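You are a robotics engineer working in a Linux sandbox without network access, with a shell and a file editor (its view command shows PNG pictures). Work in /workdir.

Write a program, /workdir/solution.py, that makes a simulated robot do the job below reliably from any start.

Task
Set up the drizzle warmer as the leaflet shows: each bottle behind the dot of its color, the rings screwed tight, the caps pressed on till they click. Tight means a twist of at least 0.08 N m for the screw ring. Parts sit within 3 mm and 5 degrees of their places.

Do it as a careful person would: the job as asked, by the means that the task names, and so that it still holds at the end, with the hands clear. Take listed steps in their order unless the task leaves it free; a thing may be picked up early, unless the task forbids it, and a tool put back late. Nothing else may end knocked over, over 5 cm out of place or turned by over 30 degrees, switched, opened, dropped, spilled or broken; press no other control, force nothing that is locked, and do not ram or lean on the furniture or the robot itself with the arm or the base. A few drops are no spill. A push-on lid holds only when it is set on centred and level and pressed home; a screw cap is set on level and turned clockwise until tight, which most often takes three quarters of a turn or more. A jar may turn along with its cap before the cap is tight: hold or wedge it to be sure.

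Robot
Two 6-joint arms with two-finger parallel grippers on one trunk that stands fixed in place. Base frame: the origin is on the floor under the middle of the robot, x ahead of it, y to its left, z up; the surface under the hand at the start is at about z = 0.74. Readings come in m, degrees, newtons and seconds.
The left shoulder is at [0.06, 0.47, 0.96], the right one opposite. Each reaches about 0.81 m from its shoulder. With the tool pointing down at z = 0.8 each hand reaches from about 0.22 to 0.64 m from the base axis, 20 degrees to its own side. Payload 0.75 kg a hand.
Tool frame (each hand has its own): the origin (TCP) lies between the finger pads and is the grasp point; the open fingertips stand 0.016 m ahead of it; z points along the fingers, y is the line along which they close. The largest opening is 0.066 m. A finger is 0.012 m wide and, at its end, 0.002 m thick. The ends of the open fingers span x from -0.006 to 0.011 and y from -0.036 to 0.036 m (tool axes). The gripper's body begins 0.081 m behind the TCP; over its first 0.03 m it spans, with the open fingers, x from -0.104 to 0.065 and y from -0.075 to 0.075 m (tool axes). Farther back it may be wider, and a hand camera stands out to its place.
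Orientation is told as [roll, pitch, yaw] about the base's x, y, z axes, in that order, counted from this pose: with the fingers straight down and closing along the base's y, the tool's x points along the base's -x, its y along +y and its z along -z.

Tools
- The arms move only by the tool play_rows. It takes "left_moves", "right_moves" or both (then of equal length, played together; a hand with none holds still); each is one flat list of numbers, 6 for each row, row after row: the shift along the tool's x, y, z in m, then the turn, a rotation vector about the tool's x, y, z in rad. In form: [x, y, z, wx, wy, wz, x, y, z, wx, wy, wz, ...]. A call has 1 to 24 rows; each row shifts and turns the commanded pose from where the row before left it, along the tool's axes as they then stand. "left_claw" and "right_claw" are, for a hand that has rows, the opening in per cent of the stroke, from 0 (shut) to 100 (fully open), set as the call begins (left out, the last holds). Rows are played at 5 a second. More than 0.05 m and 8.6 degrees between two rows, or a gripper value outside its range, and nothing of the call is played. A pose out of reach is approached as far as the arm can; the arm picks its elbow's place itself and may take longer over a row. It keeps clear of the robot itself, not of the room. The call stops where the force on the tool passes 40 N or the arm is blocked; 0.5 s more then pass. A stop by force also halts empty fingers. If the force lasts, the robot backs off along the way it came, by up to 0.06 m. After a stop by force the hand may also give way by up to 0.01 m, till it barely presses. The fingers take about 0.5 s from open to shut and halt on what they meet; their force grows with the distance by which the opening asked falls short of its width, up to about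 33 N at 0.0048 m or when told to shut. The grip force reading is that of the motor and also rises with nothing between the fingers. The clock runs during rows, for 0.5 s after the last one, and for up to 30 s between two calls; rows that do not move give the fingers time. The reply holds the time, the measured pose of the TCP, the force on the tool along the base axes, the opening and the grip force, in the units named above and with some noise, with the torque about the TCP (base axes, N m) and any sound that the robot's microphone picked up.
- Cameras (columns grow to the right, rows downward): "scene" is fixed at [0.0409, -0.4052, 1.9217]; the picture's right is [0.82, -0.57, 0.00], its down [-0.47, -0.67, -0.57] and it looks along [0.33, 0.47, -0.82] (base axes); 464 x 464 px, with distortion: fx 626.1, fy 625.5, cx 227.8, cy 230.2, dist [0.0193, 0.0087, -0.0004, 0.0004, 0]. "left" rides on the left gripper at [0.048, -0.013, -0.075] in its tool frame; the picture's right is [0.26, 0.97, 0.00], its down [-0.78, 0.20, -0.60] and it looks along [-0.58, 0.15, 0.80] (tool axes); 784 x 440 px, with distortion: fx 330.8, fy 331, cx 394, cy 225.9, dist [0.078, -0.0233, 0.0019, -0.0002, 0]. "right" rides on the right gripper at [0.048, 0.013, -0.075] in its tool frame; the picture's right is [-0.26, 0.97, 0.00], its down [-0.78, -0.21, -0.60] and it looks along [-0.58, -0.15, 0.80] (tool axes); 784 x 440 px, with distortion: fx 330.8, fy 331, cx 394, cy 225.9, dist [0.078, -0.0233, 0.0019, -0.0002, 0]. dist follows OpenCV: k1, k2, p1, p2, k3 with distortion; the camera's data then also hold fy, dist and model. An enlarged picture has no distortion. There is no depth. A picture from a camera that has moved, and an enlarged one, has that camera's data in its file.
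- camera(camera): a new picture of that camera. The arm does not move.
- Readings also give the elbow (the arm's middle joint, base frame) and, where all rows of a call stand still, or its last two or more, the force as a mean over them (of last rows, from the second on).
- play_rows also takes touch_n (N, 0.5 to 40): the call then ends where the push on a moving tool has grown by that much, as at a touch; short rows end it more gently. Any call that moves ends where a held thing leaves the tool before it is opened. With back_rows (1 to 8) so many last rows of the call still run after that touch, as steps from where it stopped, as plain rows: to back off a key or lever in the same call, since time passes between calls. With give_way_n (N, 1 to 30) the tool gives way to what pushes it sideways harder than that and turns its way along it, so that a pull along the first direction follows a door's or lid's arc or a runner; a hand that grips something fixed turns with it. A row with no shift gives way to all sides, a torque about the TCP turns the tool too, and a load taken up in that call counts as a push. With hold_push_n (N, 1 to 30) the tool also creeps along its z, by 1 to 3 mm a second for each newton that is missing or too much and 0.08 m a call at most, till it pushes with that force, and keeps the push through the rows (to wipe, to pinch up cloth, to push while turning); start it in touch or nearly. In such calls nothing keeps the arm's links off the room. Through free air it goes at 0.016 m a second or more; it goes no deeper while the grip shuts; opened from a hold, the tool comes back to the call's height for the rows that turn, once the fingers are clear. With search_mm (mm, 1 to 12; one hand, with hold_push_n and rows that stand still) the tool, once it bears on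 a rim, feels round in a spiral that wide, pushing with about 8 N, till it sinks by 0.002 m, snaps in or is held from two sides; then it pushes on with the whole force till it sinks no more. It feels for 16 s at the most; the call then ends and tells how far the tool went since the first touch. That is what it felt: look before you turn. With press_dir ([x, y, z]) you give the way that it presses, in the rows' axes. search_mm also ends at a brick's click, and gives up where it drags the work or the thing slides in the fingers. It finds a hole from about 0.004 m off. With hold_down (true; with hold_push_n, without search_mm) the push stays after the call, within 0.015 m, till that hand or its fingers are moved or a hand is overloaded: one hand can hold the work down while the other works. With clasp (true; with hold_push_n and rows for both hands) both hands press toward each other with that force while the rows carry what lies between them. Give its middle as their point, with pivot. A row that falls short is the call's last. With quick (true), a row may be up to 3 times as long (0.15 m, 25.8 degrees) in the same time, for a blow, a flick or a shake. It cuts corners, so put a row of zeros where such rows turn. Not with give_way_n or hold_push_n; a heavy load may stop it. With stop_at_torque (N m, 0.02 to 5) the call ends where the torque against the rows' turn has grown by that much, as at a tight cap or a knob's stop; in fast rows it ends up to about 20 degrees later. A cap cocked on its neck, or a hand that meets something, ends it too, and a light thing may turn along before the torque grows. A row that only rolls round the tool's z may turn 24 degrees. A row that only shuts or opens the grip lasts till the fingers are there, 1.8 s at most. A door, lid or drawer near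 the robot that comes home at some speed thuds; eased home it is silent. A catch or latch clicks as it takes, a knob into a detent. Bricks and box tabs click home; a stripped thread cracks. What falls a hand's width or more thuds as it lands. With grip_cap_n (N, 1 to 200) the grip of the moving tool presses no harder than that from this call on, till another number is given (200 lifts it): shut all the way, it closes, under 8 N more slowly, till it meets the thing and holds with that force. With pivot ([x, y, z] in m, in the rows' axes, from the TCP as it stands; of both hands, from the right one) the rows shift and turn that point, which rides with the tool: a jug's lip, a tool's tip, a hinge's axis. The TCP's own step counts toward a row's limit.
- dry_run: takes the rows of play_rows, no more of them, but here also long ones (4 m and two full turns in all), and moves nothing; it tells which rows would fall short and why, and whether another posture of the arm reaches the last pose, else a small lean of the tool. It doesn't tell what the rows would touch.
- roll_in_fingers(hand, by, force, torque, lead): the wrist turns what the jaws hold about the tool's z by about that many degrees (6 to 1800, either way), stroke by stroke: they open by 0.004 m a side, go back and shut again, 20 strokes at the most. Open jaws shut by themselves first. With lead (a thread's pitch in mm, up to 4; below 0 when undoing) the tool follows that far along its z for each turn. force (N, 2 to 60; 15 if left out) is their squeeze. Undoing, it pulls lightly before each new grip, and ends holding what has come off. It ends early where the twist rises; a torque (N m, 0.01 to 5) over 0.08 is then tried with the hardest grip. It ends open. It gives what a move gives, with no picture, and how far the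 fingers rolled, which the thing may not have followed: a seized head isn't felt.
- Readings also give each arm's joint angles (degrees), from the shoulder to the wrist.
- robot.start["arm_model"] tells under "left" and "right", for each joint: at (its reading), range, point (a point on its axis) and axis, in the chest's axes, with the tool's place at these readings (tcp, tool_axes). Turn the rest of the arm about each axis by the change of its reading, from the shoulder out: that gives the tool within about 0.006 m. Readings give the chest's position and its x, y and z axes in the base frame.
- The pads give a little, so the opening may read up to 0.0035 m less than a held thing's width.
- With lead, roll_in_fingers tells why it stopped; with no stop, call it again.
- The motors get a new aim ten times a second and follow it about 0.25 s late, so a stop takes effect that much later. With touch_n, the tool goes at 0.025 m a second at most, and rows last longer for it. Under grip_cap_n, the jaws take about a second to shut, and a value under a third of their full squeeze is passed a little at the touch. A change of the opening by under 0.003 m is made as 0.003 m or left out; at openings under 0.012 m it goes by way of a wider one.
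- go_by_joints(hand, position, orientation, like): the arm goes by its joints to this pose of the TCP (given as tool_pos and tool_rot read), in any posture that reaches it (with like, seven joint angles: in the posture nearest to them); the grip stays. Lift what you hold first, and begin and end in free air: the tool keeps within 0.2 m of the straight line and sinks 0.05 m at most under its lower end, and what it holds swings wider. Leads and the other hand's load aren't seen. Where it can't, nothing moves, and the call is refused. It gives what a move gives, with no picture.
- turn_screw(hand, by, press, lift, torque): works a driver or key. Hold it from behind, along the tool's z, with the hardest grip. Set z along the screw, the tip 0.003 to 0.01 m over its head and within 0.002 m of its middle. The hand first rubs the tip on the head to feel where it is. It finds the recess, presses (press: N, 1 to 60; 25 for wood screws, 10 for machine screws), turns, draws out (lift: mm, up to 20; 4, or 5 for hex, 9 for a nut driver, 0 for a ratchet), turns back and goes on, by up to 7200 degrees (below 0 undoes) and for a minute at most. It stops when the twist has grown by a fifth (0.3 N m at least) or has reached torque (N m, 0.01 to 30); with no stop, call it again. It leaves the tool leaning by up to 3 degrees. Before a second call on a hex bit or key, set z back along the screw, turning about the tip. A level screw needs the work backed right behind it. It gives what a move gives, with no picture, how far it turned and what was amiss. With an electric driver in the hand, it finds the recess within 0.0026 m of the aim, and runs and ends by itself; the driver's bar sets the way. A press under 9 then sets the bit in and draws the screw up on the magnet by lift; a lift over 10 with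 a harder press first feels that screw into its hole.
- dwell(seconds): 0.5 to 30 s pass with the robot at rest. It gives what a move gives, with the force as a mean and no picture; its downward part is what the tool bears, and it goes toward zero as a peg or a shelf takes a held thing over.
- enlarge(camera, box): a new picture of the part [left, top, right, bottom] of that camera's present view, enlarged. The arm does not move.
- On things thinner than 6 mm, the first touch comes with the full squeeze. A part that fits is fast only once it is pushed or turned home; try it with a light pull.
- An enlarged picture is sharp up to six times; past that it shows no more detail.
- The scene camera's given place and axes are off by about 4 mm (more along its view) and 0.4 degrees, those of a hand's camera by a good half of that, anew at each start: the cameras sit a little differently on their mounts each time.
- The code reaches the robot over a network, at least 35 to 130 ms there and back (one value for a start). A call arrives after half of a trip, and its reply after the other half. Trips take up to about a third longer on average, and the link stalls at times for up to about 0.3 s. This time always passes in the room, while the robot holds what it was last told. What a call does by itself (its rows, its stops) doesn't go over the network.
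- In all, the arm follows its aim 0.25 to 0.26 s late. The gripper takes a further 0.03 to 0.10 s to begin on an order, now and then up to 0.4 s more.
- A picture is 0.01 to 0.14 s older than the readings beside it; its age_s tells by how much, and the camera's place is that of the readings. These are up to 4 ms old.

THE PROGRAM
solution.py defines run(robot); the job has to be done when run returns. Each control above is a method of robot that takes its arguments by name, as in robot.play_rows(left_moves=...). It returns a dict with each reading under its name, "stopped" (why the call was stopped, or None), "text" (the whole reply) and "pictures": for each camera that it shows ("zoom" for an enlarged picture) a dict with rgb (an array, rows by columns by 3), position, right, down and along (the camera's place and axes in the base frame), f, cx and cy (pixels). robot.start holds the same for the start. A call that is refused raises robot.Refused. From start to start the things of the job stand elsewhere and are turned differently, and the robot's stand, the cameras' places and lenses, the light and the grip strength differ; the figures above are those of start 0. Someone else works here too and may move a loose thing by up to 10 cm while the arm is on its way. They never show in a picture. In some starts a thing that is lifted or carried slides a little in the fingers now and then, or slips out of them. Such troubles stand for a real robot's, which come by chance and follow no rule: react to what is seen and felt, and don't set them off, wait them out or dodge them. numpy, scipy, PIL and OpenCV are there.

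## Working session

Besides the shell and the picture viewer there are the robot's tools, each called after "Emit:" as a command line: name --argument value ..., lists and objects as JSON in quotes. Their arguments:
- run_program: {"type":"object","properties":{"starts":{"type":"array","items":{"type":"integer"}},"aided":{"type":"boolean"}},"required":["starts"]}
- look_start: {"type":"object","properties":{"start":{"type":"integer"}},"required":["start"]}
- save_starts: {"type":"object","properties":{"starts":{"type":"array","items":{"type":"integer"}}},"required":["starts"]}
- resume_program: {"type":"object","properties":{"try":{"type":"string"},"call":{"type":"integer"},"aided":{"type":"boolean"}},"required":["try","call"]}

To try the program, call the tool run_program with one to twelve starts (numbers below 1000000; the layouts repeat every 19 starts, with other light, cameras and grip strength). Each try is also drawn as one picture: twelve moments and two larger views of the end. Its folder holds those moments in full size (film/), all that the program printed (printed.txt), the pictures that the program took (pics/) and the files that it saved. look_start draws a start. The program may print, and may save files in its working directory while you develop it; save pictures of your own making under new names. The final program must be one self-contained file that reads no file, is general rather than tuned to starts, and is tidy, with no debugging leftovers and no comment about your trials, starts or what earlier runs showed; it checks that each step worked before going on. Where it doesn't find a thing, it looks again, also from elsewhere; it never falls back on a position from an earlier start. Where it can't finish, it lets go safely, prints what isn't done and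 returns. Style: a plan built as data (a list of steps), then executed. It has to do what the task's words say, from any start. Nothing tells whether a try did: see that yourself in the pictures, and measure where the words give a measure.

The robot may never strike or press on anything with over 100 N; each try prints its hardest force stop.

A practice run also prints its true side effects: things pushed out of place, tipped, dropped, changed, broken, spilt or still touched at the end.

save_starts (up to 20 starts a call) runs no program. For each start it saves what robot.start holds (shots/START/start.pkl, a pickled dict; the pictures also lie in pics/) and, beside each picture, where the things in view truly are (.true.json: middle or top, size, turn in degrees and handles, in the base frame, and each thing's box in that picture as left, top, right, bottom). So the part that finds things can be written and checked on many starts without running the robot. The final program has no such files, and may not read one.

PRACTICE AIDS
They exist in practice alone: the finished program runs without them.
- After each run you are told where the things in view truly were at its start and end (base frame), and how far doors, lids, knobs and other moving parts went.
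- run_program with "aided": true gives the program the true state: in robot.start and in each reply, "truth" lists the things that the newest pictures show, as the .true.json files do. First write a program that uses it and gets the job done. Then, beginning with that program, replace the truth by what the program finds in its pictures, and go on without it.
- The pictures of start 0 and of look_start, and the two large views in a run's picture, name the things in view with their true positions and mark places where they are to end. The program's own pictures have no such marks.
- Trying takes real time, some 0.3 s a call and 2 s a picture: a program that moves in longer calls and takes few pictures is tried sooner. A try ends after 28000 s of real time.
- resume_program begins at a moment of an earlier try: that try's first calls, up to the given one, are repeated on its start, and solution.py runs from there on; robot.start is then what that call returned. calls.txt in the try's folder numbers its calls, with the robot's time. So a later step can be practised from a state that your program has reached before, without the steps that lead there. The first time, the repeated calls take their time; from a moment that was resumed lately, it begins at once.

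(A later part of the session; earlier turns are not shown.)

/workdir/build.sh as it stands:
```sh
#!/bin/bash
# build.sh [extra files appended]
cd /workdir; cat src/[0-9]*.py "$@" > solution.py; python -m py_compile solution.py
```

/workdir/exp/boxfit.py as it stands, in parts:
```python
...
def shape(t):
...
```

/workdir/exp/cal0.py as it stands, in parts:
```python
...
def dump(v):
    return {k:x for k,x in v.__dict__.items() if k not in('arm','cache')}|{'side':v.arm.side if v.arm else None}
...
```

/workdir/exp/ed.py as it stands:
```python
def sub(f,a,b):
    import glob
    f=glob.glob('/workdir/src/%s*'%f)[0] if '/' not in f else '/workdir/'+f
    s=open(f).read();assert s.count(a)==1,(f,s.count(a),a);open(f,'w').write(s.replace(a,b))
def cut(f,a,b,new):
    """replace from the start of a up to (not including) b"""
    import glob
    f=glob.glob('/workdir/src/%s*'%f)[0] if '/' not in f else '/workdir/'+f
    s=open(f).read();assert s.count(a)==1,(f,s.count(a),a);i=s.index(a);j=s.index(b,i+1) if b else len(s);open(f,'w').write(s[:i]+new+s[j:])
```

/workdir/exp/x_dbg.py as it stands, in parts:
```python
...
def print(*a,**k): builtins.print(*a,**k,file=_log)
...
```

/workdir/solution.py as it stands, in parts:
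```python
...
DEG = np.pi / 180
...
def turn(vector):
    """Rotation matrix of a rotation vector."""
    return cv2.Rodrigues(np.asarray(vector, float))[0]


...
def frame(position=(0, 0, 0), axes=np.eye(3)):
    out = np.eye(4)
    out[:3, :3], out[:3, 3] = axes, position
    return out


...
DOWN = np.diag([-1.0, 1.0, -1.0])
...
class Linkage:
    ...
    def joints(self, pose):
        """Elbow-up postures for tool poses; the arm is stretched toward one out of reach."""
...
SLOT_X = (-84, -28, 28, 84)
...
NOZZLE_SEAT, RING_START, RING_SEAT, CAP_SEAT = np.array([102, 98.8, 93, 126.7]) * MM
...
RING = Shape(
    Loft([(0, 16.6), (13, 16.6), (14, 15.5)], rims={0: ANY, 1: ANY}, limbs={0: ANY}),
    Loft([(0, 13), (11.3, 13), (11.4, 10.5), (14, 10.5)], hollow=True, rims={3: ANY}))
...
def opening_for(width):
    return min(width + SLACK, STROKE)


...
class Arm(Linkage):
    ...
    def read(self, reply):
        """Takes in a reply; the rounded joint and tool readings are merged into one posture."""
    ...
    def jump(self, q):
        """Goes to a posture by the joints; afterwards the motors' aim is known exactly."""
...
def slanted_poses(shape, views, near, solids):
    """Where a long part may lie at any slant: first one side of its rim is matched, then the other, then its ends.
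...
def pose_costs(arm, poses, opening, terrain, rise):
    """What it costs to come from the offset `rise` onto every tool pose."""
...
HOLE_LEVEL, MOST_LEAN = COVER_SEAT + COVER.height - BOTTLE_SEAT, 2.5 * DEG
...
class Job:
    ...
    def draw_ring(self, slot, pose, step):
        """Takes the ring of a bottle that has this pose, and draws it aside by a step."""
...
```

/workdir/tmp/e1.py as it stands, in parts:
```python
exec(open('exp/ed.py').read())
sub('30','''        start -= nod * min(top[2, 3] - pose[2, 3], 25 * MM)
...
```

```bash
cd /workdir && diff -r tmp/src_079 src | head -400
```

```text
diff -r tmp/src_079/20_kin.py src/20_kin.py
54a55,58
>     def elbow_back(self, q):
>         """The outer corner of the bent upper arm."""
>         return self.shoulder + Rotation.from_euler("ZY", q[..., :2]).apply(UPPER_ARM * Z)
> 
diff -r tmp/src_079/26_shape.py src/26_shape.py
23a24,28
>     def raised(self, height):
>         loft = copy.copy(self)
>         loft.levels = self.levels + [height, 0, 0, 0]
>         return loft
> 
diff -r tmp/src_079/27_parts.py src/27_parts.py
6a7
> SLOTS = range(len(SLOT_X))
61,62c62,63
<     """Where the fingers take a part (mm, degrees): their tips `height` above its foot and `aside` from
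<     its middle, where it is `width` wide. The tool may face `facings` in the part's frame, pitch about
---
>     """Where the fingers take a part (mm, degrees): `height` above its foot and `aside` from its middle, where it
>     is `width` wide; their tips reach `depth` beyond. The tool may face `facings` in the part's frame, pitch about
67,69c68,71
<     def __init__(self, height, width, pitch, facings=ALL_ROUND, leans=(0,), aside=0, cost=0.0, makeshift=False, slack=12):
<         self.height, self.width, self.aside, self.pinch = height * MM, width * MM, aside * MM, width < 4
<         self.opening = min(self.width + slack * MM, STROKE)
---
>     def __init__(self, height, width, pitch, facings=ALL_ROUND, leans=(0,), aside=0, cost=0.0, makeshift=False,
>                  slack=12, depth=2):
>         self.height, self.width, self.aside, self.depth = np.array([height, width, aside, depth]) * MM
>         self.opening, self.pinch = min(self.width + slack * MM, STROKE), width < 4
80c82
<         tips = Y * grip.aside + Z * (grip.height + (2 + 4 * abs(np.sin(self.pitch))) * MM) + axes[:, 2] * 2 * MM
---
>         tips = Y * grip.aside + Z * (grip.height + (2 + 4 * abs(np.sin(self.pitch))) * MM) + axes[:, 2] * grip.depth
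127c129,132
<     Kind("bottle", BOTTLE, 4, 90, 0.44, [UPRIGHT, (90, 18)], [Grip(90, 24.4, 143, ALL_ROUND[::2])], marks=[(0, 0, 85)]),
---
>     Kind("bottle", BOTTLE, 4, 90, 0.44, [UPRIGHT, (90, 18)],
>          [Grip(90, 24.4, 90, ALL_ROUND[::2]),
>           *[Grip(height, 36, 143, ALONG + ACROSS, cost=cost, makeshift=True, depth=8) for height, cost in ((42, 0), (16, 2))]],
>          marks=[(0, 0, 85)]),
diff -r tmp/src_079/46_find.py src/46_find.py
7a8
> BODY_LENGTH = 76 * MM
185a187,193
> 
> 
> def propped_poses(pose):
>     """Poses of a bottle that seems to lie like this, either way round, but rests with its neck on something."""
>     twins = pose, pose @ frame(Z * BODY_LENGTH, turn(X * np.pi))
>     return [swung(twin, np.r_[twin[:2, 3], TABLE], np.cross(twin[:3, 2], Z) * tilt * DEG)
>             for twin in twins for tilt in range(10, 61, 10) if lean_of(pose) > 45 * DEG]
diff -r tmp/src_079/50_terrain.py src/50_terrain.py
24c24
< PALM_PAD, FOREARM_PAD, SWEEP_GAP = 1 * MM, 40 * MM, 16 * MM
---
> PALM_PAD, FOREARM_PAD, ELBOW_RADIUS, SWEEP_GAP = np.array([1, 40, 50, 16]) * MM
30c30
<     """Points on load, fingers, palm and forearm for every tool pose, and how thickly each is padded."""
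---
>     """Points on load, fingers, palm, forearm and elbow for every tool pose, and how thickly each is padded."""
33,35c33,36
<     wrists, shares = arm.wrist(poses)[:, None], np.linspace(0, 1, 12)[:, None]
<     forearm = wrists + shares * (arm.elbow(arm.joints(poses))[:, None] - wrists)
<     pads = np.repeat([0, PALM_PAD, FOREARM_PAD], [len(load) + 2 * len(finger), len(PALM_POINTS), len(shares)])
---
>     q, wrists = arm.joints(poses), arm.wrist(poses)[:, None]
>     forearm = np.hstack([wrists + np.linspace(0, 1, 12)[:, None] * (arm.elbow(q)[:, None] - wrists),
>                          arm.elbow_back(q)[:, None] + Y * ELBOW_RADIUS])
>     pads = np.repeat([0, PALM_PAD, FOREARM_PAD], [len(load) + 2 * len(finger), len(PALM_POINTS), forearm.shape[1]])
diff -r tmp/src_079/55_route.py src/55_route.py
21a22,26
> def misgivings(arm, poses):
>     """A cost for every tool pose that is near one where the arm has failed."""
>     return sum(8 * np.exp(-((poses - failed) ** 2 * [3, 3, 3, 1000]).sum((1, 2))) for failed in arm.shunned)
> 
> 
23c28
<     """What it costs to come from the offset `rise` onto every tool pose; near a failed one, more."""
---
>     """What it costs to come from the offset `rise` onto every tool pose."""
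26,28c31
<     cost = np.maximum(strain(arm, poses), strain(arm, before)) + (tilt / (35 * DEG)) ** 2
<     for failed in arm.shunned:
<         cost += 8 * np.exp(-((poses - failed) ** 2 * [3, 3, 3, 1000]).sum((1, 2)))
---
>     cost = np.maximum(strain(arm, poses), strain(arm, before)) + (tilt / (35 * DEG)) ** 2 + misgivings(arm, poses)
diff -r tmp/src_079/60_world.py src/60_world.py
17c17
< WALL_GAP = 0.03
---
> WALL_GAP, MOST_DIP = 0.03, 0.04
56c56
<         """Tool poses that lead up, across and down to a goal, no higher than need be."""
---
>         """Tool poses that lead up, across and down to a goal; on a long way they leave the soft arm room to dip."""
58c58,59
<         for detour, height in itertools.product((0, 0.12, 0.2), np.arange(min(start[2, 3], goal[2, 3]), 1.15, 0.02)):
---
>         dips = min(norm((goal - start)[:2, 3]) / 4, MOST_DIP), 0
>         for dip, detour, height in itertools.product(dips, (0, 0.12, 0.2), np.arange(min(start[2, 3], goal[2, 3]), 1.15, 0.02)):
65c66
<             if terrain.passable(arm, np.array([arm.tool_pose(q, arm.errors) for q in sweep])):
---
>             if terrain.passable(arm, np.array([shifted(arm.tool_pose(q, arm.errors), -Z * dip) for q in sweep])):
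203c204
<             costs = strain(arm, poses) + 12 * spans + 4 * np.maximum(0.7 + rays[:, 2], 0)
---
>             costs = strain(arm, poses) + misgivings(arm, poses) + 12 * spans + 4 * np.maximum(0.7 + rays[:, 2], 0)
221a223
>             arm.shunned.append(pose)
222a225
>             arm.shunned.pop()
233a237,238
>             if kind.shape is BOTTLE and found:
>                 poses = [Fit(BOTTLE, pose, views, anyhow(Thing(kind, pose), 3.5)).pose for pose in propped_poses(found[0].pose)]
251c256
<             grid = Grid(point - radius, point + radius, AREA.cell if radius > 0.05 else 0.7 * MM)
---
>             grid = Grid(point - radius, point + radius, AREA.cell if shape.long else 0.7 * MM)
diff -r tmp/src_079/70_job.py src/70_job.py
7a8
> HOLE_LEVEL, MOST_LEAN = COVER_SEAT + COVER.height - BOTTLE_SEAT, 2.5 * DEG
160c161,162
<         for kind in KINDS.values():
---
>         needed = [kind for kind in KINDS.values() if kind.name != "stand"]
>         for kind in needed:
162,164c164
<         world.things = [thing for thing in world.things if len(thing.kind.holds) or thing.kind.name == "warmer"
<                         or thing.support > thing.kind.sure]
<         for thing in sorted(world.things, key=lambda thing: -thing.support):
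---
>         for thing in sorted((thing for thing in world.things if thing.kind in needed), key=lambda thing: -thing.support):
297d296
<         depth = COVER_SEAT + COVER.height - BOTTLE_SEAT
299c298
<             self.sight_from_beside(arm, "cover", raised(self.bottle_seat(slot), depth), Z * 0.03)
---
>             self.sight_from_beside(arm, "cover", raised(self.bottle_seat(slot), HOLE_LEVEL), Z * 0.03)
301,303c300,302
<             world.travel(arm, arm.load.tool_for(raised(seat, depth + 0.028)))
<             tip_in(arm, raised(seat, depth), (18, 18), (7, 7), 1, push, 4, 12)
<             if short_of(arm, seat) < depth - 7 * MM:
---
>             world.travel(arm, arm.load.tool_for(raised(seat, HOLE_LEVEL + 0.028)))
>             tip_in(arm, raised(seat, HOLE_LEVEL), (18, 18), (7, 7), 1, push, 4, 12)
>             if short_of(arm, seat) < HOLE_LEVEL - 7 * MM:
547a547,596
> 
>     # -- the finished row
> 
>     def sight_bottle(self, slot, views):
>         """The pose of a bottle with all that is on it; it may lean in its hole."""
>         parts, bottle = self.stacks[slot].values(), self.stacks[slot]["bottle"]
>         whole = Shape(*[loft.raised((part.pose - bottle.pose)[2, 3])
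>                         for part in parts for loft in part.kind.shape.lofts if not loft.hollow])
>         freedom = freedoms((1.5, 1.5, 1), (4, 4, 1), lever=-Z * HOLE_LEVEL)
>         fit = Fit(whole, bottle.pose, views, freedom, self.solids(parts) + [self.one("warmer").solid])
>         if fit.support < bottle.kind.sure:
>             self.one("warmer").lost = True
>             raise Setback(f"bottle {slot + 1} is not where it was")
>         return fit.pose
> 
>     def draw_ring(self, slot, pose, step):
>         """Takes the ring of a bottle that has this pose, and draws it aside by a step."""
>         world, arm = self.world, self.world.arms[0]
>         centre, opening = apply(pose, Z * (RING_SEAT + RING.height / 2)), opening_for(2 * RING.radius)
>         poses = np.array([hand_pose(centre, yaw * DEG, pitch * DEG) @ frame(4 * MM * Z - FINGERTIP)
>                           for yaw in ALL_ROUND for pitch in np.arange(7) * PITCH_STEP])
>         costs = pose_costs(arm, poses, opening, world.terrain(list(self.stacks[slot].values())), Z * 0.03)
>         if not np.isfinite(costs.min()):
>             raise Setback(f"the fingers cannot reach the ring of bottle {slot + 1}")
>         grasp = poses[costs.argmin()]
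>         arm.grip(opening)
>         world.travel(arm, shifted(grasp, Z * 0.07))
>         arm.settle(grasp, shifted(grasp, Z * 0.02), FINGERTIP, 0.8 * MM)
>         arm.rest()
>         self.hold_ring(slot)
>         goal = shifted(grasp, step)
>         for _ in range(6):
>             if norm(arm.miss(goal, FINGERTIP)[:2]) > 0.6 * MM:
>                 arm.slide(0.7 * arm.miss(goal, FINGERTIP))
>         arm.rest()
>         self.release_ring()
>         arm.lift(0.065)
> 
>     def right_bottles(self):
>         """Looks over the row, and sets right any bottle that has come to lean."""
>         world = self.world
>         for _ in range(3):
>             views = world.examine(apply(self.one("warmer").pose, Z * (BOTTLE_SEAT + RING_SEAT)), 0.1, 3, world.arms[:1])
>             poses = [self.sight_bottle(slot, views) for slot in SLOTS]
>             leaning = [slot for slot in SLOTS if lean_of(poses[slot]) > MOST_LEAN]
>             if not leaning:
>                 return
>             for slot in leaning:
>                 self.draw_ring(slot, poses[slot], poses[slot][:3, 2] * [-1, -1, 0] * (RING_SEAT + RING.height - HOLE_LEVEL))
>         raise Setback("a bottle may still lean in its hole")
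diff -r tmp/src_079/90_run.py src/90_run.py
6d5
< SLOTS = range(len(SLOT_X))
17a17
>     Step("see that all bottles stand upright", Job.right_bottles),
```

```bash
cd /workdir && awk '{print length}' solution.py | sort -n | tail -3; grep -n "24 \* DEG" src/*.py; sed -n '/def best_move/,/^    def [a-z_]*(/p' src/60_world.py; cat exp/t_417.py; cat src/90_run.py
```

```text
129
131
136
src/60_world.py:332:        starts = [Choices(self.arms, kind, thing.pose, self.terrain([thing, *self.under(thing)]), 0.05, 24 * DEG)
    def best_move(self, things, seat, rise, bearers=()):
        """The cheapest first move that brings one of some like things toward a seat."""
        kind = things[0].kind
        finish = Choices(self.arms, kind, seat, self.terrain([*things, *bearers]), rise)
        starts = [Choices(self.arms, kind, thing.pose, self.terrain([thing, *self.under(thing)]), 0.05, 24 * DEG)
                  for thing in things]
        moves = [route(self.arms, thing, start, finish) for thing, start in zip(things, starts)]
        least = 3 * finish.cost.min() + HOP_COST
        if min(move.cost for move in moves) > least:
            easiest = int(np.argmin([start.cost.min() + 3 * lean_of(thing.pose) for thing, start in zip(things, starts)]))
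            moves.append(route(self.arms, things[easiest], starts[easiest], finish, self.stations(things[easiest])))
        return min(moves, key=lambda move: move.cost)

    def clearing_move(self, thing, later):
exec(open('/workdir/exp/t_state.py').read());P=print
job=offline('085_start416',252);w=job.world;a=w.arms[0]
def travel(arm,pose): q=arm.readings_for(pose);P(pose[:3,3]/MM,q/DEG,'elbow',arm.elbow_back(q)/MM)
w.travel=travel;Arm.look=lambda *a:None;Arm.grip=lambda *a:None
w.examine(np.array([.345,.415,.758]),.073,4)
P('survey', [round(a.elbow_back(a.joints(frame((x, y, z), turn(Z * yaw * DEG) @ turn(X * lean * DEG) @ turn(-Y * tilt * DEG) @ DOWN)))[1],3) for x,y,z,yaw,tilt,lean in SURVEY['left']])
import glob
job=offline('085_start417',max(int(f.split('_')[-1][:-4]) for f in glob.glob('/workdir/runs/085_start417/state_*.pkl')));w=job.world
b=next(b for b in w.all('bottle') if not b.placed);b.lost=False;k=b.kind;P(b.middle/MM,heading(b.pose[:3,2])/DEG)
terr=w.terrain([b]);tools=b.pose@k.tools;a=w.arms[0]
ok=(-tools[:,2,2]>np.cos(STEEPEST))&(abs(tools[:,2,1])<.6);st=strain(a,tools)
rows=[(terr.room(a,t[None],h.grip.opening)[0]/MM,h.grip.height/MM,h.facing/DEG,h.pitch/DEG,s) for h,t,o,s in zip(k.holds,tools,ok,st) if o and np.isfinite(s)]
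P(np.array(sorted(rows)[::-1][:8]))
im=np.clip(w.terrain().layers[...,0]*2,0,255).astype(np.uint8);cv2.imwrite('m1.png',im[::-1][200:600])
# ---------------------------------------------------------------------------------------------
# The plan, in the leaflet's order
# ---------------------------------------------------------------------------------------------

Step = collections.namedtuple("Step", "title action arguments", defaults=[()])
PLAN = [
    Step("look over the table", Job.survey),
    Step("parts behind the warmer to the front", Job.clear_parts, ("cover",)),
    Step("liner into the well", Job.put_liner),
    Step("cover onto the liner", Job.put_cover),
    Step("parts behind the bottles to the front", Job.clear_parts, ("bottle", "ring", "cap")),
    *[Step(f"bottle behind dot {slot + 1}", Job.put_bottle, (slot,)) for slot in SLOTS],
    *[Step(f"nozzle onto bottle {slot + 1}", Job.put_nozzle, (slot,)) for slot in SLOTS],
    *[Step(f"ring screwed tight on bottle {slot + 1}", Job.put_ring, (slot,)) for slot in SLOTS],
    *[Step(f"cap pressed onto bottle {slot + 1}", Job.put_cap, (slot,)) for slot in SLOTS],
    Step("thermometer into its hole", Job.put_thermometer),
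    Step("see that all bottles stand upright", Job.right_bottles),
]
ATTEMPTS = 6


def attempt(job, step):
    """Tries a step once; after any mishap the hands are freed for whatever comes next."""
    try:
        step.action(job, *step.arguments)
        return True
    except Exception as mishap:
        print(f"{step.title}: {mishap}")
    for anywhere in (False, False, True, True):
        try:
            free_hands(job.world, anywhere)
            break
        except Exception as mishap:
            print(f"freeing the hands: {mishap}")
    return False


def work_off(job, plan):
    """Like steps may wait for each other, but the next sort waits for them all. Returns what is undone."""
    undone = list(plan)
    for _, steps in itertools.groupby(plan, key=lambda step: step.action):
        steps = list(steps)
        for step in steps * ATTEMPTS:
            if step in undone and attempt(job, step):
                undone.remove(step)
        if any(step in undone for step in steps):
            break
    return undone


def run(robot):
    job = Job(robot)
    undone = work_off(job, PLAN)
    for arm in job.world.arms:
        job.world.park(arm)
    print("Not done: " + "; ".join(step.title for step in undone) if undone else "The warmer is set up.")
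```

```bash
cd /workdir && cat src/55_route.py; grep -n "best_move" src/*.py; sed -n '/def fetch/,/^    def [a-z_]*(/p' src/70_job.py; sed -n '/^def pick/,/^def [a-z_]*(/p' src/65_handling.py
```

```text
# ---------------------------------------------------------------------------------------------
# Choosing grasps, and where to set a part down in between when no single grasp will do
# ---------------------------------------------------------------------------------------------

STEEPEST = 53 * DEG
HOP_COST = 4.0


def way_out(kind, pose):
    """The direction in which the open fingers slide off a part."""
    return pose[:3, 2] if kind.shape.long else Z


def strain(arm, poses):
    """How awkward every tool pose is for the arm; infinite if it is out of reach."""
    q = arm.joints(poses) - arm.errors[:6]
    margins = np.minimum(q - JOINT_LOW, JOINT_HIGH - q)
    cost = (np.maximum(1 - margins / (25 * DEG), 0) ** 2).sum(1) * 2 + 0.15 * (q[:, [3, 5]] ** 2).sum(1)
    return np.where(margins.min(1) > 0, cost, np.inf)


def misgivings(arm, poses):
    """A cost for every tool pose that is near one where the arm has failed."""
    return sum(8 * np.exp(-((poses - failed) ** 2 * [3, 3, 3, 1000]).sum((1, 2))) for failed in arm.shunned)


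def pose_costs(arm, poses, opening, terrain, rise):
    """What it costs to come from the offset `rise` onto every tool pose."""
    tilt = np.arccos(np.clip(-poses[:, 2, 2], -1, 1))
    before = poses + frame(rise) - np.eye(4)
    cost = np.maximum(strain(arm, poses), strain(arm, before)) + (tilt / (35 * DEG)) ** 2 + misgivings(arm, poses)
    fine = np.isfinite(cost)
    if fine.any():
        room = np.min([terrain.room(arm, some[fine], opening) for some in [poses] + [before] * (norm(rise[:2]) > 5 * MM)], 0)
        cost[fine] += np.where(room > 0, (np.maximum(9 * MM - room, 0) / (3.5 * MM)) ** 2, np.inf)
    return cost


class Choices:
    """For a part at one pose: the best hold of every family for every arm, and what it costs.

    The line along which the fingers close on a short part may slope by up to `slope`.
    """

    def __init__(self, arms, kind, pose, terrain, rise, slope=5 * DEG):
        self.pose = pose
        tools = pose @ kind.tools
        slopes = abs(tools[:, 2, 1]) * (not kind.shape.long)
        level = (-tools[:, 2, 2] > np.cos(STEEPEST)) & (slopes < np.sin(slope))
        costs = np.full((len(arms), len(tools)), np.inf)
        for cost, arm in zip(costs, arms):
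            for opening in set(kind.openings[level]):
                some = level & (kind.openings == opening)
                cost[some] = pose_costs(arm, tools[some], opening, terrain, way_out(kind, pose) * rise)
        by_family = (costs + np.where(slopes > np.sin(5 * DEG), 3 + 15 * slopes, 0))[:, kind.families]
        self.cost = by_family.min(2)
        self.hold = kind.families[np.arange(len(kind.families)), by_family.argmin(2)]


class Move:
    """One pick and put: `hold` takes the part; held as `final` is, it is to come to `target`.

    `station` is the pose in which it then comes to rest, or None if the target is its seat.
    """

    def __init__(self, thing, arm, hold, final, target, cost, station=None):
        self.thing, self.arm, self.hold, self.final = thing, arm, hold, final
        self.target, self.cost, self.station = target, cost, station


def route(arms, thing, start, finish, stations=(), may_arrive=True):
    """The first move on the cheapest way from `start` to `finish` (Choices), by way of any stations.

    At a station a part may be let go leaning by one pitch step; it then rocks onto its foot.
    A part that does not lie flat on the table is always set down there first.
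    """
    kind = thing.kind
    holding, makeshift, pitch = np.array([(hold.cost, hold.grip.makeshift, hold.pitch - kind.pitch)
                                          for hold in (kind.holds[k] for k in kind.families[:, 0])]).T
    arrive = finish.cost + np.where(makeshift, np.inf, (pitch / (22 * DEG)) ** 2 + (np.minimum(abs(pitch), 53 * DEG) / (38 * DEG)) ** 6)
    ways = np.full((*arrive.shape, 1), np.inf)
    if stations:
        picks = np.array([station.cost for station in stations])
        puts = picks[..., kind.neighbours[kind.shut]] + [0, 1.5, 1.5]
        for _ in range(3):
            ahead = (picks + holding + np.minimum(arrive, ways.min(2))).min((1, 2))
            ways = (puts + ahead[:, None, None, None] + HOP_COST).transpose(1, 2, 0, 3).reshape(*arrive.shape, -1)
    totals = start.cost + holding + np.array([arrive + (0 if may_arrive and thing.at_rest else np.inf), ways.min(2)])
    stops, a, family = np.unravel_index(totals.argmin(), totals.shape)
    hold = kind.holds[start.hold[a, family]]
    if not stops:
        return Move(thing, arms[a], hold, kind.holds[finish.hold[a, family]], finish.pose, totals.min())
    index, step = divmod(ways[a, family].argmin(), 3)
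    station, family = stations[index], kind.shut[family]
    put = kind.holds[station.hold[a, kind.neighbours[family, step]]]
    final = next(h for h in (kind.holds[k] for k in kind.families[family]) if h.facing == put.facing)
    return Move(thing, arms[a], hold, final, station.pose @ put.tool @ inverse(final.tool), totals.min(), station.pose)


src/60_world.py:328:    def best_move(self, things, seat, rise, bearers=()):
src/65_handling.py:136:        move = world.best_move(things, seat, rise, bearers)
```

```bash
cd /workdir && cp solution.py tmp/sol_before_wrap.py && cp -r src tmp/src_086 && awk 'length>120 {print FILENAME":"FNR":"$0}' src/*.py
```

```text
src/26_shape.py:39:        rims = np.array([self.evenly(level, spacing, self.levels[:, 1:3].max(0).sum() * 4)[0] for level in range(len(z))])
src/27_parts.py:42:    Loft([(0, 7), (9.4, 7), (16, 7), (18, 6.3), (19, 5.4)], rims={0: ANY, 1: ANY, 3: ANY, 4: ANY}, limbs={0: ANY, 1: ANY}),
src/27_parts.py:113:        self.neighbours = np.array([[order.get((*family[:3], family[3] + step * PITCH_STEP), index) for step in (0, -1, 1)]
src/27_parts.py:115:        self.shut = np.array([order[grip, facing, 0 if grip.pinch else lean, pitch] for grip, facing, lean, pitch in order])
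src/27_parts.py:131:          *[Grip(height, 36, 143, ALONG + ACROSS, cost=cost, makeshift=True, depth=8) for height, cost in ((42, 0), (16, 2))]],
src/30_arm.py:230:        sink, nod = np.linalg.solve(slope, np.c_[np.r_[-Z, 0, 0, 0], np.r_[np.cross(lever, slope[3:, 1]), slope[3:, 1]]]).T
src/46_find.py:114:        return blur * (cv2.GaussianBlur(field.real, (0, 0), 0.7 * blur) + 1j * cv2.GaussianBlur(field.imag, (0, 0), 0.7 * blur))
src/46_find.py:165:            fit = Fit(shape, guess.pose, views, on_table(guess, 1.5), solids_round(guess, known), shape.long or self.close)
src/46_find.py:178:            fits += [self.fitted(Thing(kind, pose), known) for rest in guesses for pose in itertools.islice(rest, count + spare)
src/46_find.py:254:    section = np.array([(0, way * shape.half[1], level * shape.height, 1) for way in (-1, 0, 1) for level in (0, 0.5, 1)]).T
src/46_find.py:259:    for changes, wanted, body, count in (([np.eye(4)], middle & (y > 0), section[:, -1:], 60), (rolls, middle, section, 12),
src/50_terrain.py:15:    lattice(np.linspace(np.interp(z, (-71, -48, 16.4), (-31, -24, -0.9)), np.interp(z, (-50, -37, 16.4), (28, 20, 9.4)), 4),
src/50_terrain.py:63:            heights = cv2.dilate(heights, cv2.getStructuringElement(cv2.MORPH_CROSS if step % 3 else cv2.MORPH_RECT, (3, 3)))
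src/50_terrain.py:84:        return ((np.minimum(self.gaps(points), floor) - np.minimum(pads, PALM_PAD)) * np.where(pads > 0, 0.55, 1)).min(1)
src/55_route.py:34:        room = np.min([terrain.room(arm, some[fine], opening) for some in [poses] + [before] * (norm(rise[:2]) > 5 * MM)], 0)
src/55_route.py:80:    arrive = finish.cost + np.where(makeshift, np.inf, (pitch / (22 * DEG)) ** 2 + (np.minimum(abs(pitch), 53 * DEG) / (38 * DEG)) ** 6)
src/60_world.py:59:        for dip, detour, height in itertools.product(dips, (0, 0.12, 0.2), np.arange(min(start[2, 3], goal[2, 3]), 1.15, 0.02)):
src/60_world.py:83:                seen = Outline(*sight.solid, arm.view_from(goal), [*hiders, Thing(load.thing.kind, goal @ load.hold).solid])
src/60_world.py:120:                arm.jump(arm.joints(frame((x, y, z), turn(Z * yaw * DEG) @ turn(X * lean * DEG) @ turn(-Y * tilt * DEG) @ DOWN)))
src/60_world.py:176:                    plane = np.linalg.lstsq(np.c_[own[:, :2], np.ones(len(own))] * weights[:, None], own[:, 2] * weights)[0]
src/60_world.py:179:                self.clutter[cells] = np.clip((AREA.floor[cells][:, :2] @ plane[:2] + plane[2] - TABLE) / MM + 12, 12, 290)
src/60_world.py:184:        dots = np.array([colour_at(views, apply(warmer.pose, np.array([x, DOT_Y, 50]) * MM), DOT_RADIUS * MM) for x in SLOT_X])
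src/60_world.py:236:            poses = slanted_poses(kind.shape, views, middle, [other.solid for other in others]) if kind.shape.long else []
src/60_world.py:238:                poses = [Fit(BOTTLE, pose, views, anyhow(Thing(kind, pose), 3.5)).pose for pose in propped_poses(found[0].pose)]
src/60_world.py:323:        rests = [flat(0, 0, 0, yaw) @ rest for some, turns in ((standing, yaws[:12 if kind.shape.long else 1]), (lying, yaws[::2]))
src/60_world.py:337:            easiest = int(np.argmin([start.cost.min() + 3 * lean_of(thing.pose) for thing, start in zip(things, starts)]))
src/65_handling.py:93:    poses = [swung(load.thing.pose, pivot, axes[:, 1] * pitch * DEG) for pitch in ([0, -5, 5, 10] if shape is PROBE else [0])]
src/70_job.py:163:            world.things += [Thing(kind, flat(0.4, 0.2, TABLE), 0) for _ in range(kind.count - len(world.all(kind.name)))]
src/70_job.py:164:        for thing in sorted((thing for thing in world.things if thing.kind in needed), key=lambda thing: -thing.support):
src/70_job.py:222:                singles = [Fit(BOTTLE, fits[name].pose, [view], freedoms((0.6, 0.6, 0.6), (0, 0, 3)), others) for view in views]
src/70_job.py:223:        yaws = [wrap(yaw_of(fit.pose) - yaw_of(self.one("cover").pose), np.pi / 2) for fit in (fits["bottle"], *singles)]
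src/70_job.py:230:        warmer = self.sight_from_beside(arm, "warmer", raised(self.one("warmer").pose, level), np.array([-0.11, 0, 0.08]))
src/70_job.py:371:            runs, _ = ndimage.label(pose_costs(arm, poses, opening_for(2 * RING.radius), terrain, Z * 0.02) < 6 + 3 * pitch)
src/70_job.py:595:                self.draw_ring(slot, poses[slot], poses[slot][:3, 2] * [-1, -1, 0] * (RING_SEAT + RING.height - HOLE_LEVEL))
```

```bash
cd /workdir && cat > tmp/wrap.py <<'EOF'
import glob,re
# (file, line) -> text before which the line is broken
B={('26',39):' for level in range',('27',42):' limbs=',('27',113):' for step in',('27',115):' for grip, facing',('27',131):' for height, cost',
('30',230):' np.c_[',('46',114):' + 1j',('46',165):' shape.long or',('46',178):' for pose in itertools',('46',254):' for way in',
('46',259):' (rolls, middle',('50',15):' np.interp(z, (-50',('50',63):' cv2.getStruct',('50',84):' * np.where(pads',('55',34):' for some in',
('55',80):' (pitch / (22',('60',59):' np.arange(min',('60',83):' [*hiders',('60',120):' turn(Z * yaw',('60',176):' own[:, 2] * weights',
('60',179):' 12, 290)',('60',184):' for x in SLOT_X',('60',236):' [other.solid',('60',238):' for pose in propped',('60',323):' for some, turns',
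('60',337):' for thing, start',('65',93):' for pitch in',('70',163):' for _ in',('70',164):' key=',('70',222):' for view in views',
('70',223):' for fit in',('70',230):' np.array([-0.11',('70',371):' < 6 + 3',('70',595):' poses[slot][:3, 2] * [-1'}
for f in sorted(glob.glob('src/*.py')):
    L=open(f).read().split('\n');out=[]
    for i,l in enumerate(L,1):
        k=(f[4:6],i)
        if k in B:
            j=l.index(B[k]);st=[]
            for c,ch in enumerate(l[:j]):
                if ch in '([{':st.append(c)
                elif ch in ')]}' and st:st.pop()
            assert st,(k,l)
            out+= [l[:j],' '*(st[-1]+1)+l[j+1:]]
        else: out.append(l)
    open(f,'w').write('\n'.join(out))
EOF
python tmp/wrap.py && ./build.sh && awk 'length>120' solution.py; python - <<'EOF'
import ast
print(ast.dump(ast.parse(open('/workdir/solution.py').read()))==ast.dump(ast.parse(open('/workdir/tmp/sol_before_wrap.py').read())))
EOF
diff -r -U1 tmp/src_086 src | grep -v '^-' | grep -v '^@@' | head -170; grep -nE "#" solution.py | grep -v -- '-----' 
```

```text
True
diff -r -U1 tmp/src_086/26_shape.py src/26_shape.py
+++ src/26_shape.py	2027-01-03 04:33:38.669266727 +0000
         heights = np.unique(np.r_[z, np.arange(z[0], z[-1], 2 * spacing)])
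+        rims = np.array([self.evenly(level, spacing, self.levels[:, 1:3].max(0).sum() * 4)[0]
+                         for level in range(len(z))])
         return np.array([[np.interp(heights, z, column) for column in line.T] for line in rims.transpose(1, 0, 2)]
diff -r -U1 tmp/src_086/27_parts.py src/27_parts.py
+++ src/27_parts.py	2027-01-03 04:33:38.669867185 +0000
 CAP = Shape(
+    Loft([(0, 7), (9.4, 7), (16, 7), (18, 6.3), (19, 5.4)], rims={0: ANY, 1: ANY, 3: ANY, 4: ANY},
+         limbs={0: ANY, 1: ANY}),
     Loft([(0, 4.3), (9, 4.3)], hollow=True, rims={0: DARK_IN}))
         order = {family: index for index, family in enumerate(members)}
+        self.neighbours = np.array([[order.get((*family[:3], family[3] + step * PITCH_STEP), index)
+                                     for step in (0, -1, 1)]
                                     for family, index in order.items()])
+        self.shut = np.array([order[grip, facing, 0 if grip.pinch else lean, pitch]
+                              for grip, facing, lean, pitch in order])
 
          [Grip(90, 24.4, 90, ALL_ROUND[::2]),
+          *[Grip(height, 36, 143, ALONG + ACROSS, cost=cost, makeshift=True, depth=8)
+            for height, cost in ((42, 0), (16, 2))]],
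          marks=[(0, 0, 85)]),
diff -r -U1 tmp/src_086/30_arm.py src/30_arm.py
+++ src/30_arm.py	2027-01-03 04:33:38.670621286 +0000
         lever = top[:3, :3] @ (self.load.hold[:3, 3] if self.load else FINGERTIP)
+        sink, nod = np.linalg.solve(slope,
+                                    np.c_[np.r_[-Z, 0, 0, 0], np.r_[np.cross(lever, slope[3:, 1]), slope[3:, 1]]]).T
         nod *= max(-SHOULDER_SHARE / slope[2, 1] - sink[1], 0) / max(nod[1], 0.5)
diff -r -U1 tmp/src_086/46_find.py src/46_find.py
+++ src/46_find.py	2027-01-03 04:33:38.672024458 +0000
         field = self.fields[level] * ~self.ruled_out
+        return blur * (cv2.GaussianBlur(field.real, (0, 0), 0.7 * blur)
+                       + 1j * cv2.GaussianBlur(field.imag, (0, 0), 0.7 * blur))
 
         for _ in range(2):
+            fit = Fit(shape, guess.pose, views, on_table(guess, 1.5), solids_round(guess, known),
+                      shape.long or self.close)
             guess = Thing(guess.kind, righted(Thing(guess.kind, fit.pose), views), fit.support)
         for _ in range(1 if self.close else 5):
+            fits += [self.fitted(Thing(kind, pose), known) for rest in guesses
+                     for pose in itertools.islice(rest, count + spare)
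                      if self.tint_share(kind, pose) > 0.25]
     side, middle = frame(-rim[0][y.argmax()] * [0, 1, 1]), (abs(x) < 0.06)
+    section = np.array([(0, way * shape.half[1], level * shape.height, 1)
+                        for way in (-1, 0, 1) for level in (0, 0.5, 1)]).T
     poses = poses_on_lines(views, near) @ side
     slides = [frame(X * step * MM) for step in range(-110, 111, 2)]
+    for changes, wanted, body, count in (([np.eye(4)], middle & (y > 0), section[:, -1:], 60),
+                                         (rolls, middle, section, 12),
                                          (slides, abs(y) < 1, section, 8)):
diff -r -U1 tmp/src_086/50_terrain.py src/50_terrain.py
+++ src/50_terrain.py	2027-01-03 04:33:38.672456213 +0000
 FINGER_POINTS = np.vstack([
+    lattice(np.linspace(np.interp(z, (-71, -48, 16.4), (-31, -24, -0.9)),
+                        np.interp(z, (-50, -37, 16.4), (28, 20, 9.4)), 4),
             (np.interp(z, (-48, 16.4), (6, 0)), np.interp(z, (-48, 16.4), (29, 2))), [z])
         for step in range(1, REACHES[-1] + 1):
+            heights = cv2.dilate(heights,
+                                 cv2.getStructuringElement(cv2.MORPH_CROSS if step % 3 else cv2.MORPH_RECT, (3, 3)))
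             if step in REACHES:
         floor = np.where(pads > 0, floor, np.where(floor > 0.8 * MM, 1, 0))
+        return ((np.minimum(self.gaps(points), floor) - np.minimum(pads, PALM_PAD))
+                * np.where(pads > 0, 0.55, 1)).min(1)
 
diff -r -U1 tmp/src_086/55_route.py src/55_route.py
+++ src/55_route.py	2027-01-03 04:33:38.672814085 +0000
     if fine.any():
+        room = np.min([terrain.room(arm, some[fine], opening)
+                       for some in [poses] + [before] * (norm(rise[:2]) > 5 * MM)], 0)
         cost[fine] += np.where(room > 0, (np.maximum(9 * MM - room, 0) / (3.5 * MM)) ** 2, np.inf)
                                           for hold in (kind.holds[k] for k in kind.families[:, 0])]).T
+    arrive = finish.cost + np.where(makeshift, np.inf,
+                                    (pitch / (22 * DEG)) ** 2 + (np.minimum(abs(pitch), 53 * DEG) / (38 * DEG)) ** 6)
     ways = np.full((*arrive.shape, 1), np.inf)
diff -r -U1 tmp/src_086/60_world.py src/60_world.py
+++ src/60_world.py	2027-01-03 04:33:38.673493879 +0000
         dips = min(norm((goal - start)[:2, 3]) / 4, MOST_DIP), 0
+        for dip, detour, height in itertools.product(dips, (0, 0.12, 0.2),
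+                                                     np.arange(min(start[2, 3], goal[2, 3]), 1.15, 0.02)):
             up, over = (shifted(pose, Z * max(height - pose[2, 3], 0)) for pose in (start, goal))
             if goal is not None:
+                seen = Outline(*sight.solid, arm.view_from(goal),
+                               [*hiders, Thing(load.thing.kind, goal @ load.hold).solid])
                 worth = (1 / (np.linalg.norm((seen.points - pose[:3, 3])[:, :2], axis=1) + 5 * MM)).sum()
             for x, y, z, yaw, tilt, lean in SURVEY[arm.side]:
+                arm.jump(arm.joints(frame((x, y, z),
+                                          turn(Z * yaw * DEG) @ turn(X * lean * DEG) @ turn(-Y * tilt * DEG) @ DOWN)))
                 views.append(arm.look())
                 for _ in range(8):
+                    plane = np.linalg.lstsq(np.c_[own[:, :2], np.ones(len(own))] * weights[:, None],
+                                            own[:, 2] * weights)[0]
                     weights = 1 / np.hypot(own[:, :2] @ plane[:2] + plane[2] - own[:, 2], 5 * MM)
                 cells = AREA.grown(blobs == label, 6 * MM)
+                self.clutter[cells] = np.clip((AREA.floor[cells][:, :2] @ plane[:2] + plane[2] - TABLE) / MM + 12,
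+                                              12, 290)
 
         bottles, warmer = self.all("bottle"), self.all("warmer")[0]
+        dots = np.array([colour_at(views, apply(warmer.pose, np.array([x, DOT_Y, 50]) * MM), DOT_RADIUS * MM)
+                         for x in SLOT_X])
         tops = np.array([colour_at(views, apply(bottle.pose, Z * BOTTLE.height), 4 * MM) for bottle in bottles])
         if kind.holds and not (found and found[0].support > kind.sure):
+            poses = slanted_poses(kind.shape, views, middle,
+                                  [other.solid for other in others]) if kind.shape.long else []
             if kind.shape is BOTTLE and found:
+                poses = [Fit(BOTTLE, pose, views, anyhow(Thing(kind, pose), 3.5)).pose
+                         for pose in propped_poses(found[0].pose)]
             strays = []
         yaws = np.arange(0, 2 * np.pi, 15 * DEG)
+        rests = [flat(0, 0, 0, yaw) @ rest
+                 for some, turns in ((standing, yaws[:12 if kind.shape.long else 1]), (lying, yaws[::2]))
                  for rest in some for yaw in turns]
         if min(move.cost for move in moves) > least:
+            easiest = int(np.argmin([start.cost.min() + 3 * lean_of(thing.pose)
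+                                     for thing, start in zip(things, starts)]))
             moves.append(route(self.arms, things[easiest], starts[easiest], finish, self.stations(things[easiest])))
diff -r -U1 tmp/src_086/65_handling.py src/65_handling.py
+++ src/65_handling.py	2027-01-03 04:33:38.674247102 +0000
     spin, fits = min(0.1 / shape.radius, 3), []
+    poses = [swung(load.thing.pose, pivot, axes[:, 1] * pitch * DEG)
+             for pitch in ([0, -5, 5, 10] if shape is PROBE else [0])]
     for slide in (1, 4):
diff -r -U1 tmp/src_086/70_job.py src/70_job.py
+++ src/70_job.py	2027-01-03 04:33:38.675079785 +0000
         for kind in needed:
+            world.things += [Thing(kind, flat(0.4, 0.2, TABLE), 0)
+                             for _ in range(kind.count - len(world.all(kind.name)))]
+        for thing in sorted((thing for thing in world.things if thing.kind in needed),
+                            key=lambda thing: -thing.support):
             if thing.support < thing.kind.sure or thing.kind.name == "cap" and lean_of(thing.pose) > 45 * DEG:
             if thing is bottle:
+                singles = [Fit(BOTTLE, fits[name].pose, [view], freedoms((0.6, 0.6, 0.6), (0, 0, 3)), others)
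+                           for view in views]
+        yaws = [wrap(yaw_of(fit.pose) - yaw_of(self.one("cover").pose), np.pi / 2)
+                for fit in (fits["bottle"], *singles)]
         return fits, float(np.median(yaws))
         """Looks at the held part and the warmer from beside it, then brings the part over it."""
+        warmer = self.sight_from_beside(arm, "warmer", raised(self.one("warmer").pose, level),
+                                        np.array([-0.11, 0, 0.08]))
         self.world.travel(arm, shifted(arm.load.tool_for(raised(warmer, level)), Z * 0.035))
             poses = poses @ frame(-(FINGERTIP - 4 * MM * Z) if pitch else -(FINGERTIP - 5 * MM * Z) * Z)
+            runs, _ = ndimage.label(pose_costs(arm, poses, opening_for(2 * RING.radius), terrain, Z * 0.02)
+                                    < 6 + 3 * pitch)
             if runs.any():
             for slot in leaning:
+                self.draw_ring(slot, poses[slot],
+                               poses[slot][:3, 2] * [-1, -1, 0] * (RING_SEAT + RING.height - HOLE_LEVEL))
         raise Setback("a bottle may still lean in its hole")
31:# Frames
115:# Arm kinematics
195:# Pictures
290:# Shapes, and fitting their outlines to pictures
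293:# How the colour changes across an edge, going outward; ANY takes every change.
553:# The kit and the gripper. Every part's origin is the middle of its foot. The warmer's origin lies
554:# under the middle of its well, its x axis runs along the well and its dots are on the -y side.
561:# Heights of the parts' feet: on the warmer, above the table; on a bottle, above the bottle's foot.
697:# One finger in the tool frame (mm), with y counted outward from its tip.
726:# One arm: calibrated pose, motion with friction compensation, gripper and camera
731:# Six joint offsets, four sags per unit of torque, then shift and turn of the camera and of the arm's foot.
734:# A joint rests short of its aim by: a bias, a share of its load, and friction without and with load.
785:    # -- state
848:    # -- motion
1002:    # -- camera
1036:# Self-calibration: joint offsets, sag and camera mounts from features seen in many views
1198:# Maps of the table, pieced together from many views
1309:# Finding things
1580:# Keeping clear of things
1676:# Choosing grasps, and where to set a part down in between when no single grasp will do
1777:# The work place: what is where, and moving about in it
1780:# Tool poses (x, y, z; yaw, tilt, lean in degrees) that show the whole table and exercise all joints.
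1828:    # -- moving about
1887:    # -- taking stock
1971:    # -- looking closer
2136:# Taking parts up and setting them down
2140:SLIDE = 15 * MM  # of a part that the fingers catch again where it is thinner
2141:DROOP = 1.5 * DEG / 0.1  # of a part pinched by a wall, for the distance from the fingers to its middle
2308:# The steps of the job
2318:# Where to aim, in mm along and across the hand, when an insertion has missed.
2322:# How far a boxy part is pushed into its first corner (mm, along and across), try by try.
2461:    # -- looking
2536:    # -- liner, cover and bottles
2622:    # -- nozzles, rings and caps
2821:    # -- thermometer
2860:    # -- the finished row
2913:# The plan, in the leaflet's order
```

```bash
cd /workdir && cat > tmp/w2.py <<'EOF'
exec(open('exp/ed.py').read())
sub('30','''        sink, nod = np.linalg.solve(slope,
                                    np.c_[np.r_[-Z, 0, 0, 0], np.r_[np.cross(lever, slope[3:, 1]), slope[3:, 1]]]).T
''','''        twists = np.c_[np.r_[-Z, 0, 0, 0], np.r_[np.cross(lever, slope[3:, 1]), slope[3:, 1]]]
        sink, nod = np.linalg.solve(slope, twists).T
''')
sub('50','''            heights = cv2.dilate(heights,
                                 cv2.getStructuringElement(cv2.MORPH_CROSS if step % 3 else cv2.MORPH_RECT, (3, 3)))
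''','''            brush = cv2.getStructuringElement(cv2.MORPH_CROSS if step % 3 else cv2.MORPH_RECT, (3, 3))
            heights = cv2.dilate(heights, brush)
''')
sub('60','''        for dip, detour, height in itertools.product(dips, (0, 0.12, 0.2),
                                                     np.arange(min(start[2, 3], goal[2, 3]), 1.15, 0.02)):
''','''        heights = np.arange(min(start[2, 3], goal[2, 3]), 1.15, 0.02)
        for dip, detour, height in itertools.product(dips, (0, 0.12, 0.2), heights):
''')
sub('60','''                arm.jump(arm.joints(frame((x, y, z),
                                          turn(Z * yaw * DEG) @ turn(X * lean * DEG) @ turn(-Y * tilt * DEG) @ DOWN)))
''','''                axes = turn(Z * yaw * DEG) @ turn(X * lean * DEG) @ turn(-Y * tilt * DEG) @ DOWN
                arm.jump(arm.joints(frame((x, y, z), axes)))
''')
sub('60','''            poses = slanted_poses(kind.shape, views, middle,
                                  [other.solid for other in others]) if kind.shape.long else []
''','''            poses = []
            if kind.shape.long:
                poses = slanted_poses(kind.shape, views, middle, [other.solid for other in others])
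''')
sub('70','''            runs, _ = ndimage.label(pose_costs(arm, poses, opening_for(2 * RING.radius), terrain, Z * 0.02)
                                    < 6 + 3 * pitch)
''','''            easy = pose_costs(arm, poses, opening_for(2 * RING.radius), terrain, Z * 0.02) < 6 + 3 * pitch
            runs, _ = ndimage.label(easy)
''')
sub('70','''                self.draw_ring(slot, poses[slot],
                               poses[slot][:3, 2] * [-1, -1, 0] * (RING_SEAT + RING.height - HOLE_LEVEL))
''','''                step = poses[slot][:3, 2] * [-1, -1, 0] * (RING_SEAT + RING.height - HOLE_LEVEL)
                self.draw_ring(slot, poses[slot], step)
''')
EOF
python tmp/w2.py && ./build.sh && python -c "import solution" && grep -n -B14 -A10 "twists = \|brush = \|heights = np.arange(min\|axes = turn(Z \* yaw \* DEG) @ turn(X\|easy = pose" solution.py | cut -c1-130
```

```text
940-        return self.play([shifted(self.aim, step * share) for share in shares], **options)
941-
942-    def miss(self, pose, point):
943-        """From where a point of the tool is to where `pose` puts it."""
944-        return apply(pose, point) - apply(self.here, point)
945-
946-    def drop(self, pose, top):
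947-        """Comes down from `top` in one brisk move, after a run-up that takes the slack out of the joints.
948-
949-        The tool nods a little about what it holds, so that the shoulder, which sticks most, keeps moving.
950-        """
951-        goal, start = self.readings_for(pose), self.readings_for(top)
952-        slope = self.jacobian(start)
953-        lever = top[:3, :3] @ (self.load.hold[:3, 3] if self.load else FINGERTIP)
954:        twists = np.c_[np.r_[-Z, 0, 0, 0], np.r_[np.cross(lever, slope[3:, 1]), slope[3:, 1]]]
955-        sink, nod = np.linalg.solve(slope, twists).T
956-        nod *= max(-SHOULDER_SHARE / slope[2, 1] - sink[1], 0) / max(nod[1], 0.5)
957-        start -= nod * min(top[2, 3] - pose[2, 3], 25 * MM, MOST_NOD / max(abs(nod).max(), 1))
958-        ways = np.where(sink + nod < 0, -1, 1) * (RUN_UP > 0)
959-        back = -ways * RUN_UP
960-        back[1] += min((RUN_UP_HEIGHT - slope[2] @ back) / slope[2, 1], 0)
961-        lead = self.drop_lag(goal, ways) + self.trim
962-        if not any(self.jump(start + back + lead) and self.jump(start + lead) for _ in range(2)):
963-            raise Setback(f"the {self.side} arm has met something: {self.reply['stopped']}")
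964-        self.jump(goal + lead)
--
1628-        for thing in (thing for thing in things if not thing.lost):
1629-            points = thing.points
1630-            tops = np.ceil((points[:, 2] - TABLE) / MM)
1631-            corners = np.rint((points[:, :2] - AREA.low) / AREA.cell * 8).astype(np.int32)
1632-            own = np.zeros_like(heights)
1633-            for top in np.arange(tops.max(), 0, -3)[::-1]:
1634-                cv2.fillConvexPoly(own, cv2.convexHull(corners[tops > top - 3]), int(top), shift=3)
1635-            heights = np.maximum(heights, own)
1636-        strays = np.zeros_like(heights)
1637-        for thing in (thing for thing in things if thing.lost):
1638-            shape, near = thing.kind.shape, thing.covers(AREA.floor, STRAY)
1639-            strays[near] = np.maximum(strays[near], int(max(shape.height, min(2 * shape.radius, 0.07)) / MM))
1640-        heights, layers = heights + strays, []
1641-        for step in range(1, REACHES[-1] + 1):
1642:            brush = cv2.getStructuringElement(cv2.MORPH_CROSS if step % 3 else cv2.MORPH_RECT, (3, 3))
1643-            heights = cv2.dilate(heights, brush)
1644-            if step in REACHES:
1645-                layers.append(heights)
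1646-        self.layers = np.stack(layers, -1)
1647-
1648-    def gaps(self, points, wall_slack=0.0):
1649-        """Distance from points to the nearest thing; beyond FAR only the height above things counts."""
1650-        rows, columns = AREA.cells(points)
1651-        gaps, tallest = self.wall + wall_slack - points[..., 1], self.layers[rows, columns, -1]
1652-        near = (tallest > 0) & (points[..., 2] < TABLE + tallest * MM + 2 * FAR)
--
1820-        for other in self.arms:
1821-            if arm not in (None, other) and not other.parked:
1822-                points, pads = arm_points(other, other.here[None], other.opening)
1823-                for point, pad, row, column in zip(points[0], pads + 0.025, *AREA.cells(points[0])):
1824-                    cv2.circle(heights, (int(column), int(row)), int(pad / AREA.cell), 1000, -1)
1825-        held = [other.load.thing for other in self.arms if other.load]
1826-        return Terrain(heights, [thing for thing in (*self.things, *more) if thing not in (*without, *held)], self.wall)
1827-
1828-    # -- moving about
1829-
1830-    def way(self, arm, goal):
1831-        """Tool poses that lead up, across and down to a goal; on a long way they leave the soft arm room to dip."""
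1832-        terrain, start = self.terrain(arm=arm), arm.here
1833-        dips = min(norm((goal - start)[:2, 3]) / 4, MOST_DIP), 0
1834:        heights = np.arange(min(start[2, 3], goal[2, 3]), 1.15, 0.02)
1835-        for dip, detour, height in itertools.product(dips, (0, 0.12, 0.2), heights):
1836-            up, over = (shifted(pose, Z * max(height - pose[2, 3], 0)) for pose in (start, goal))
1837-            aside = [shifted(pose, -Y * max(pose[1, 3] + detour - self.wall, 0)) for pose in (up, over)]
1838-            stops = [arm.within_reach(pose) for pose in (up, *aside, over)]
1839-            postures = np.array([arm.readings_for(pose) for pose in stops])
1840-            sweep = np.vstack([np.linspace(a, b, int(abs(b - a).max() / (4 * DEG)) + (4 if norm(b - a) else 1))
1841-                               for a, b in zip(postures, postures[1:])])
1842-            if terrain.passable(arm, np.array([shifted(arm.tool_pose(q, arm.errors), -Z * dip) for q in sweep])):
1843-                return stops
1844-        raise Setback(f"the {arm.side} arm finds no free way")
--
1883-                arm.go(arm.readings_for(arm.within_reach(shifted(arm.here, Y * (self.wall - 0.15 - arm.here[1, 3])))))
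1884-            arm.go(arm.readings_for(parking))
1885-            arm.parked = True
1886-
1887-    # -- taking stock
1888-
1889-    def photograph(self):
1890-        views = []
1891-        for arm in self.arms[::-1]:
1892-            self.park(arm)
1893-        for arm in self.arms:
1894-            arm.grip(STROKE)
1895-            arm.parked = False
1896-            for x, y, z, yaw, tilt, lean in SURVEY[arm.side]:
1897:                axes = turn(Z * yaw * DEG) @ turn(X * lean * DEG) @ turn(-Y * tilt * DEG) @ DOWN
1898-                arm.jump(arm.joints(frame((x, y, z), axes)))
1899-                views.append(arm.look())
1900-            self.park(arm)
1901-        return views
1902-
1903-    def take_stock(self, views):
1904-        """Calibrates the arms on the views and finds the kit in them."""
1905-        for arm in self.arms:
1906-            arm.finger_sights = []
1907-            arm.sight_fingers([view for view in views if view.arm is arm][:8])
--
2669-                return
2670-            arm.lift(0.045)
2671-        raise Setback(f"no ring goes onto bottle {slot + 1}")
2672-
2673-    def swing(self, slot):
2674-        """Tool poses round a bottle's ring, in clockwise order, at the least pitch that leaves room to turn."""
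2675-        arm, stack = self.world.arms[0], self.stacks[slot]
2676-        centre = apply(stack["bottle"].pose, Z * (RING_START + RING.height / 2))
2677-        terrain = self.world.terrain(list(stack.values()))
2678-        yaws = heading(centre - arm.shoulder) - np.arange(-30, 31) * SWING_STEP
2679-        options = []
2680-        for pitch in np.arange(0, 46, PITCH_STEP) * DEG:
2681-            poses = np.array([hand_pose(centre, yaw, pitch) for yaw in yaws])
2682-            poses = poses @ frame(-(FINGERTIP - 4 * MM * Z) if pitch else -(FINGERTIP - 5 * MM * Z) * Z)
2683:            easy = pose_costs(arm, poses, opening_for(2 * RING.radius), terrain, Z * 0.02) < 6 + 3 * pitch
2684-            runs, _ = ndimage.label(easy)
2685-            if runs.any():
2686-                longest = poses[runs == np.bincount(runs[runs > 0]).argmax()]
2687-                options.append((min(len(longest), 24) - pitch / DEG / 3, longest))
2688-        if not options:
2689-            raise Setback(f"the hand cannot turn round bottle {slot + 1}")
2690-        return max(options, key=lambda option: option[0])[1]
2691-
2692-    def reach_ring(self, slot):
2693-        """Brings the open fingers down round a ring; returns the swing that begins there."""
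```

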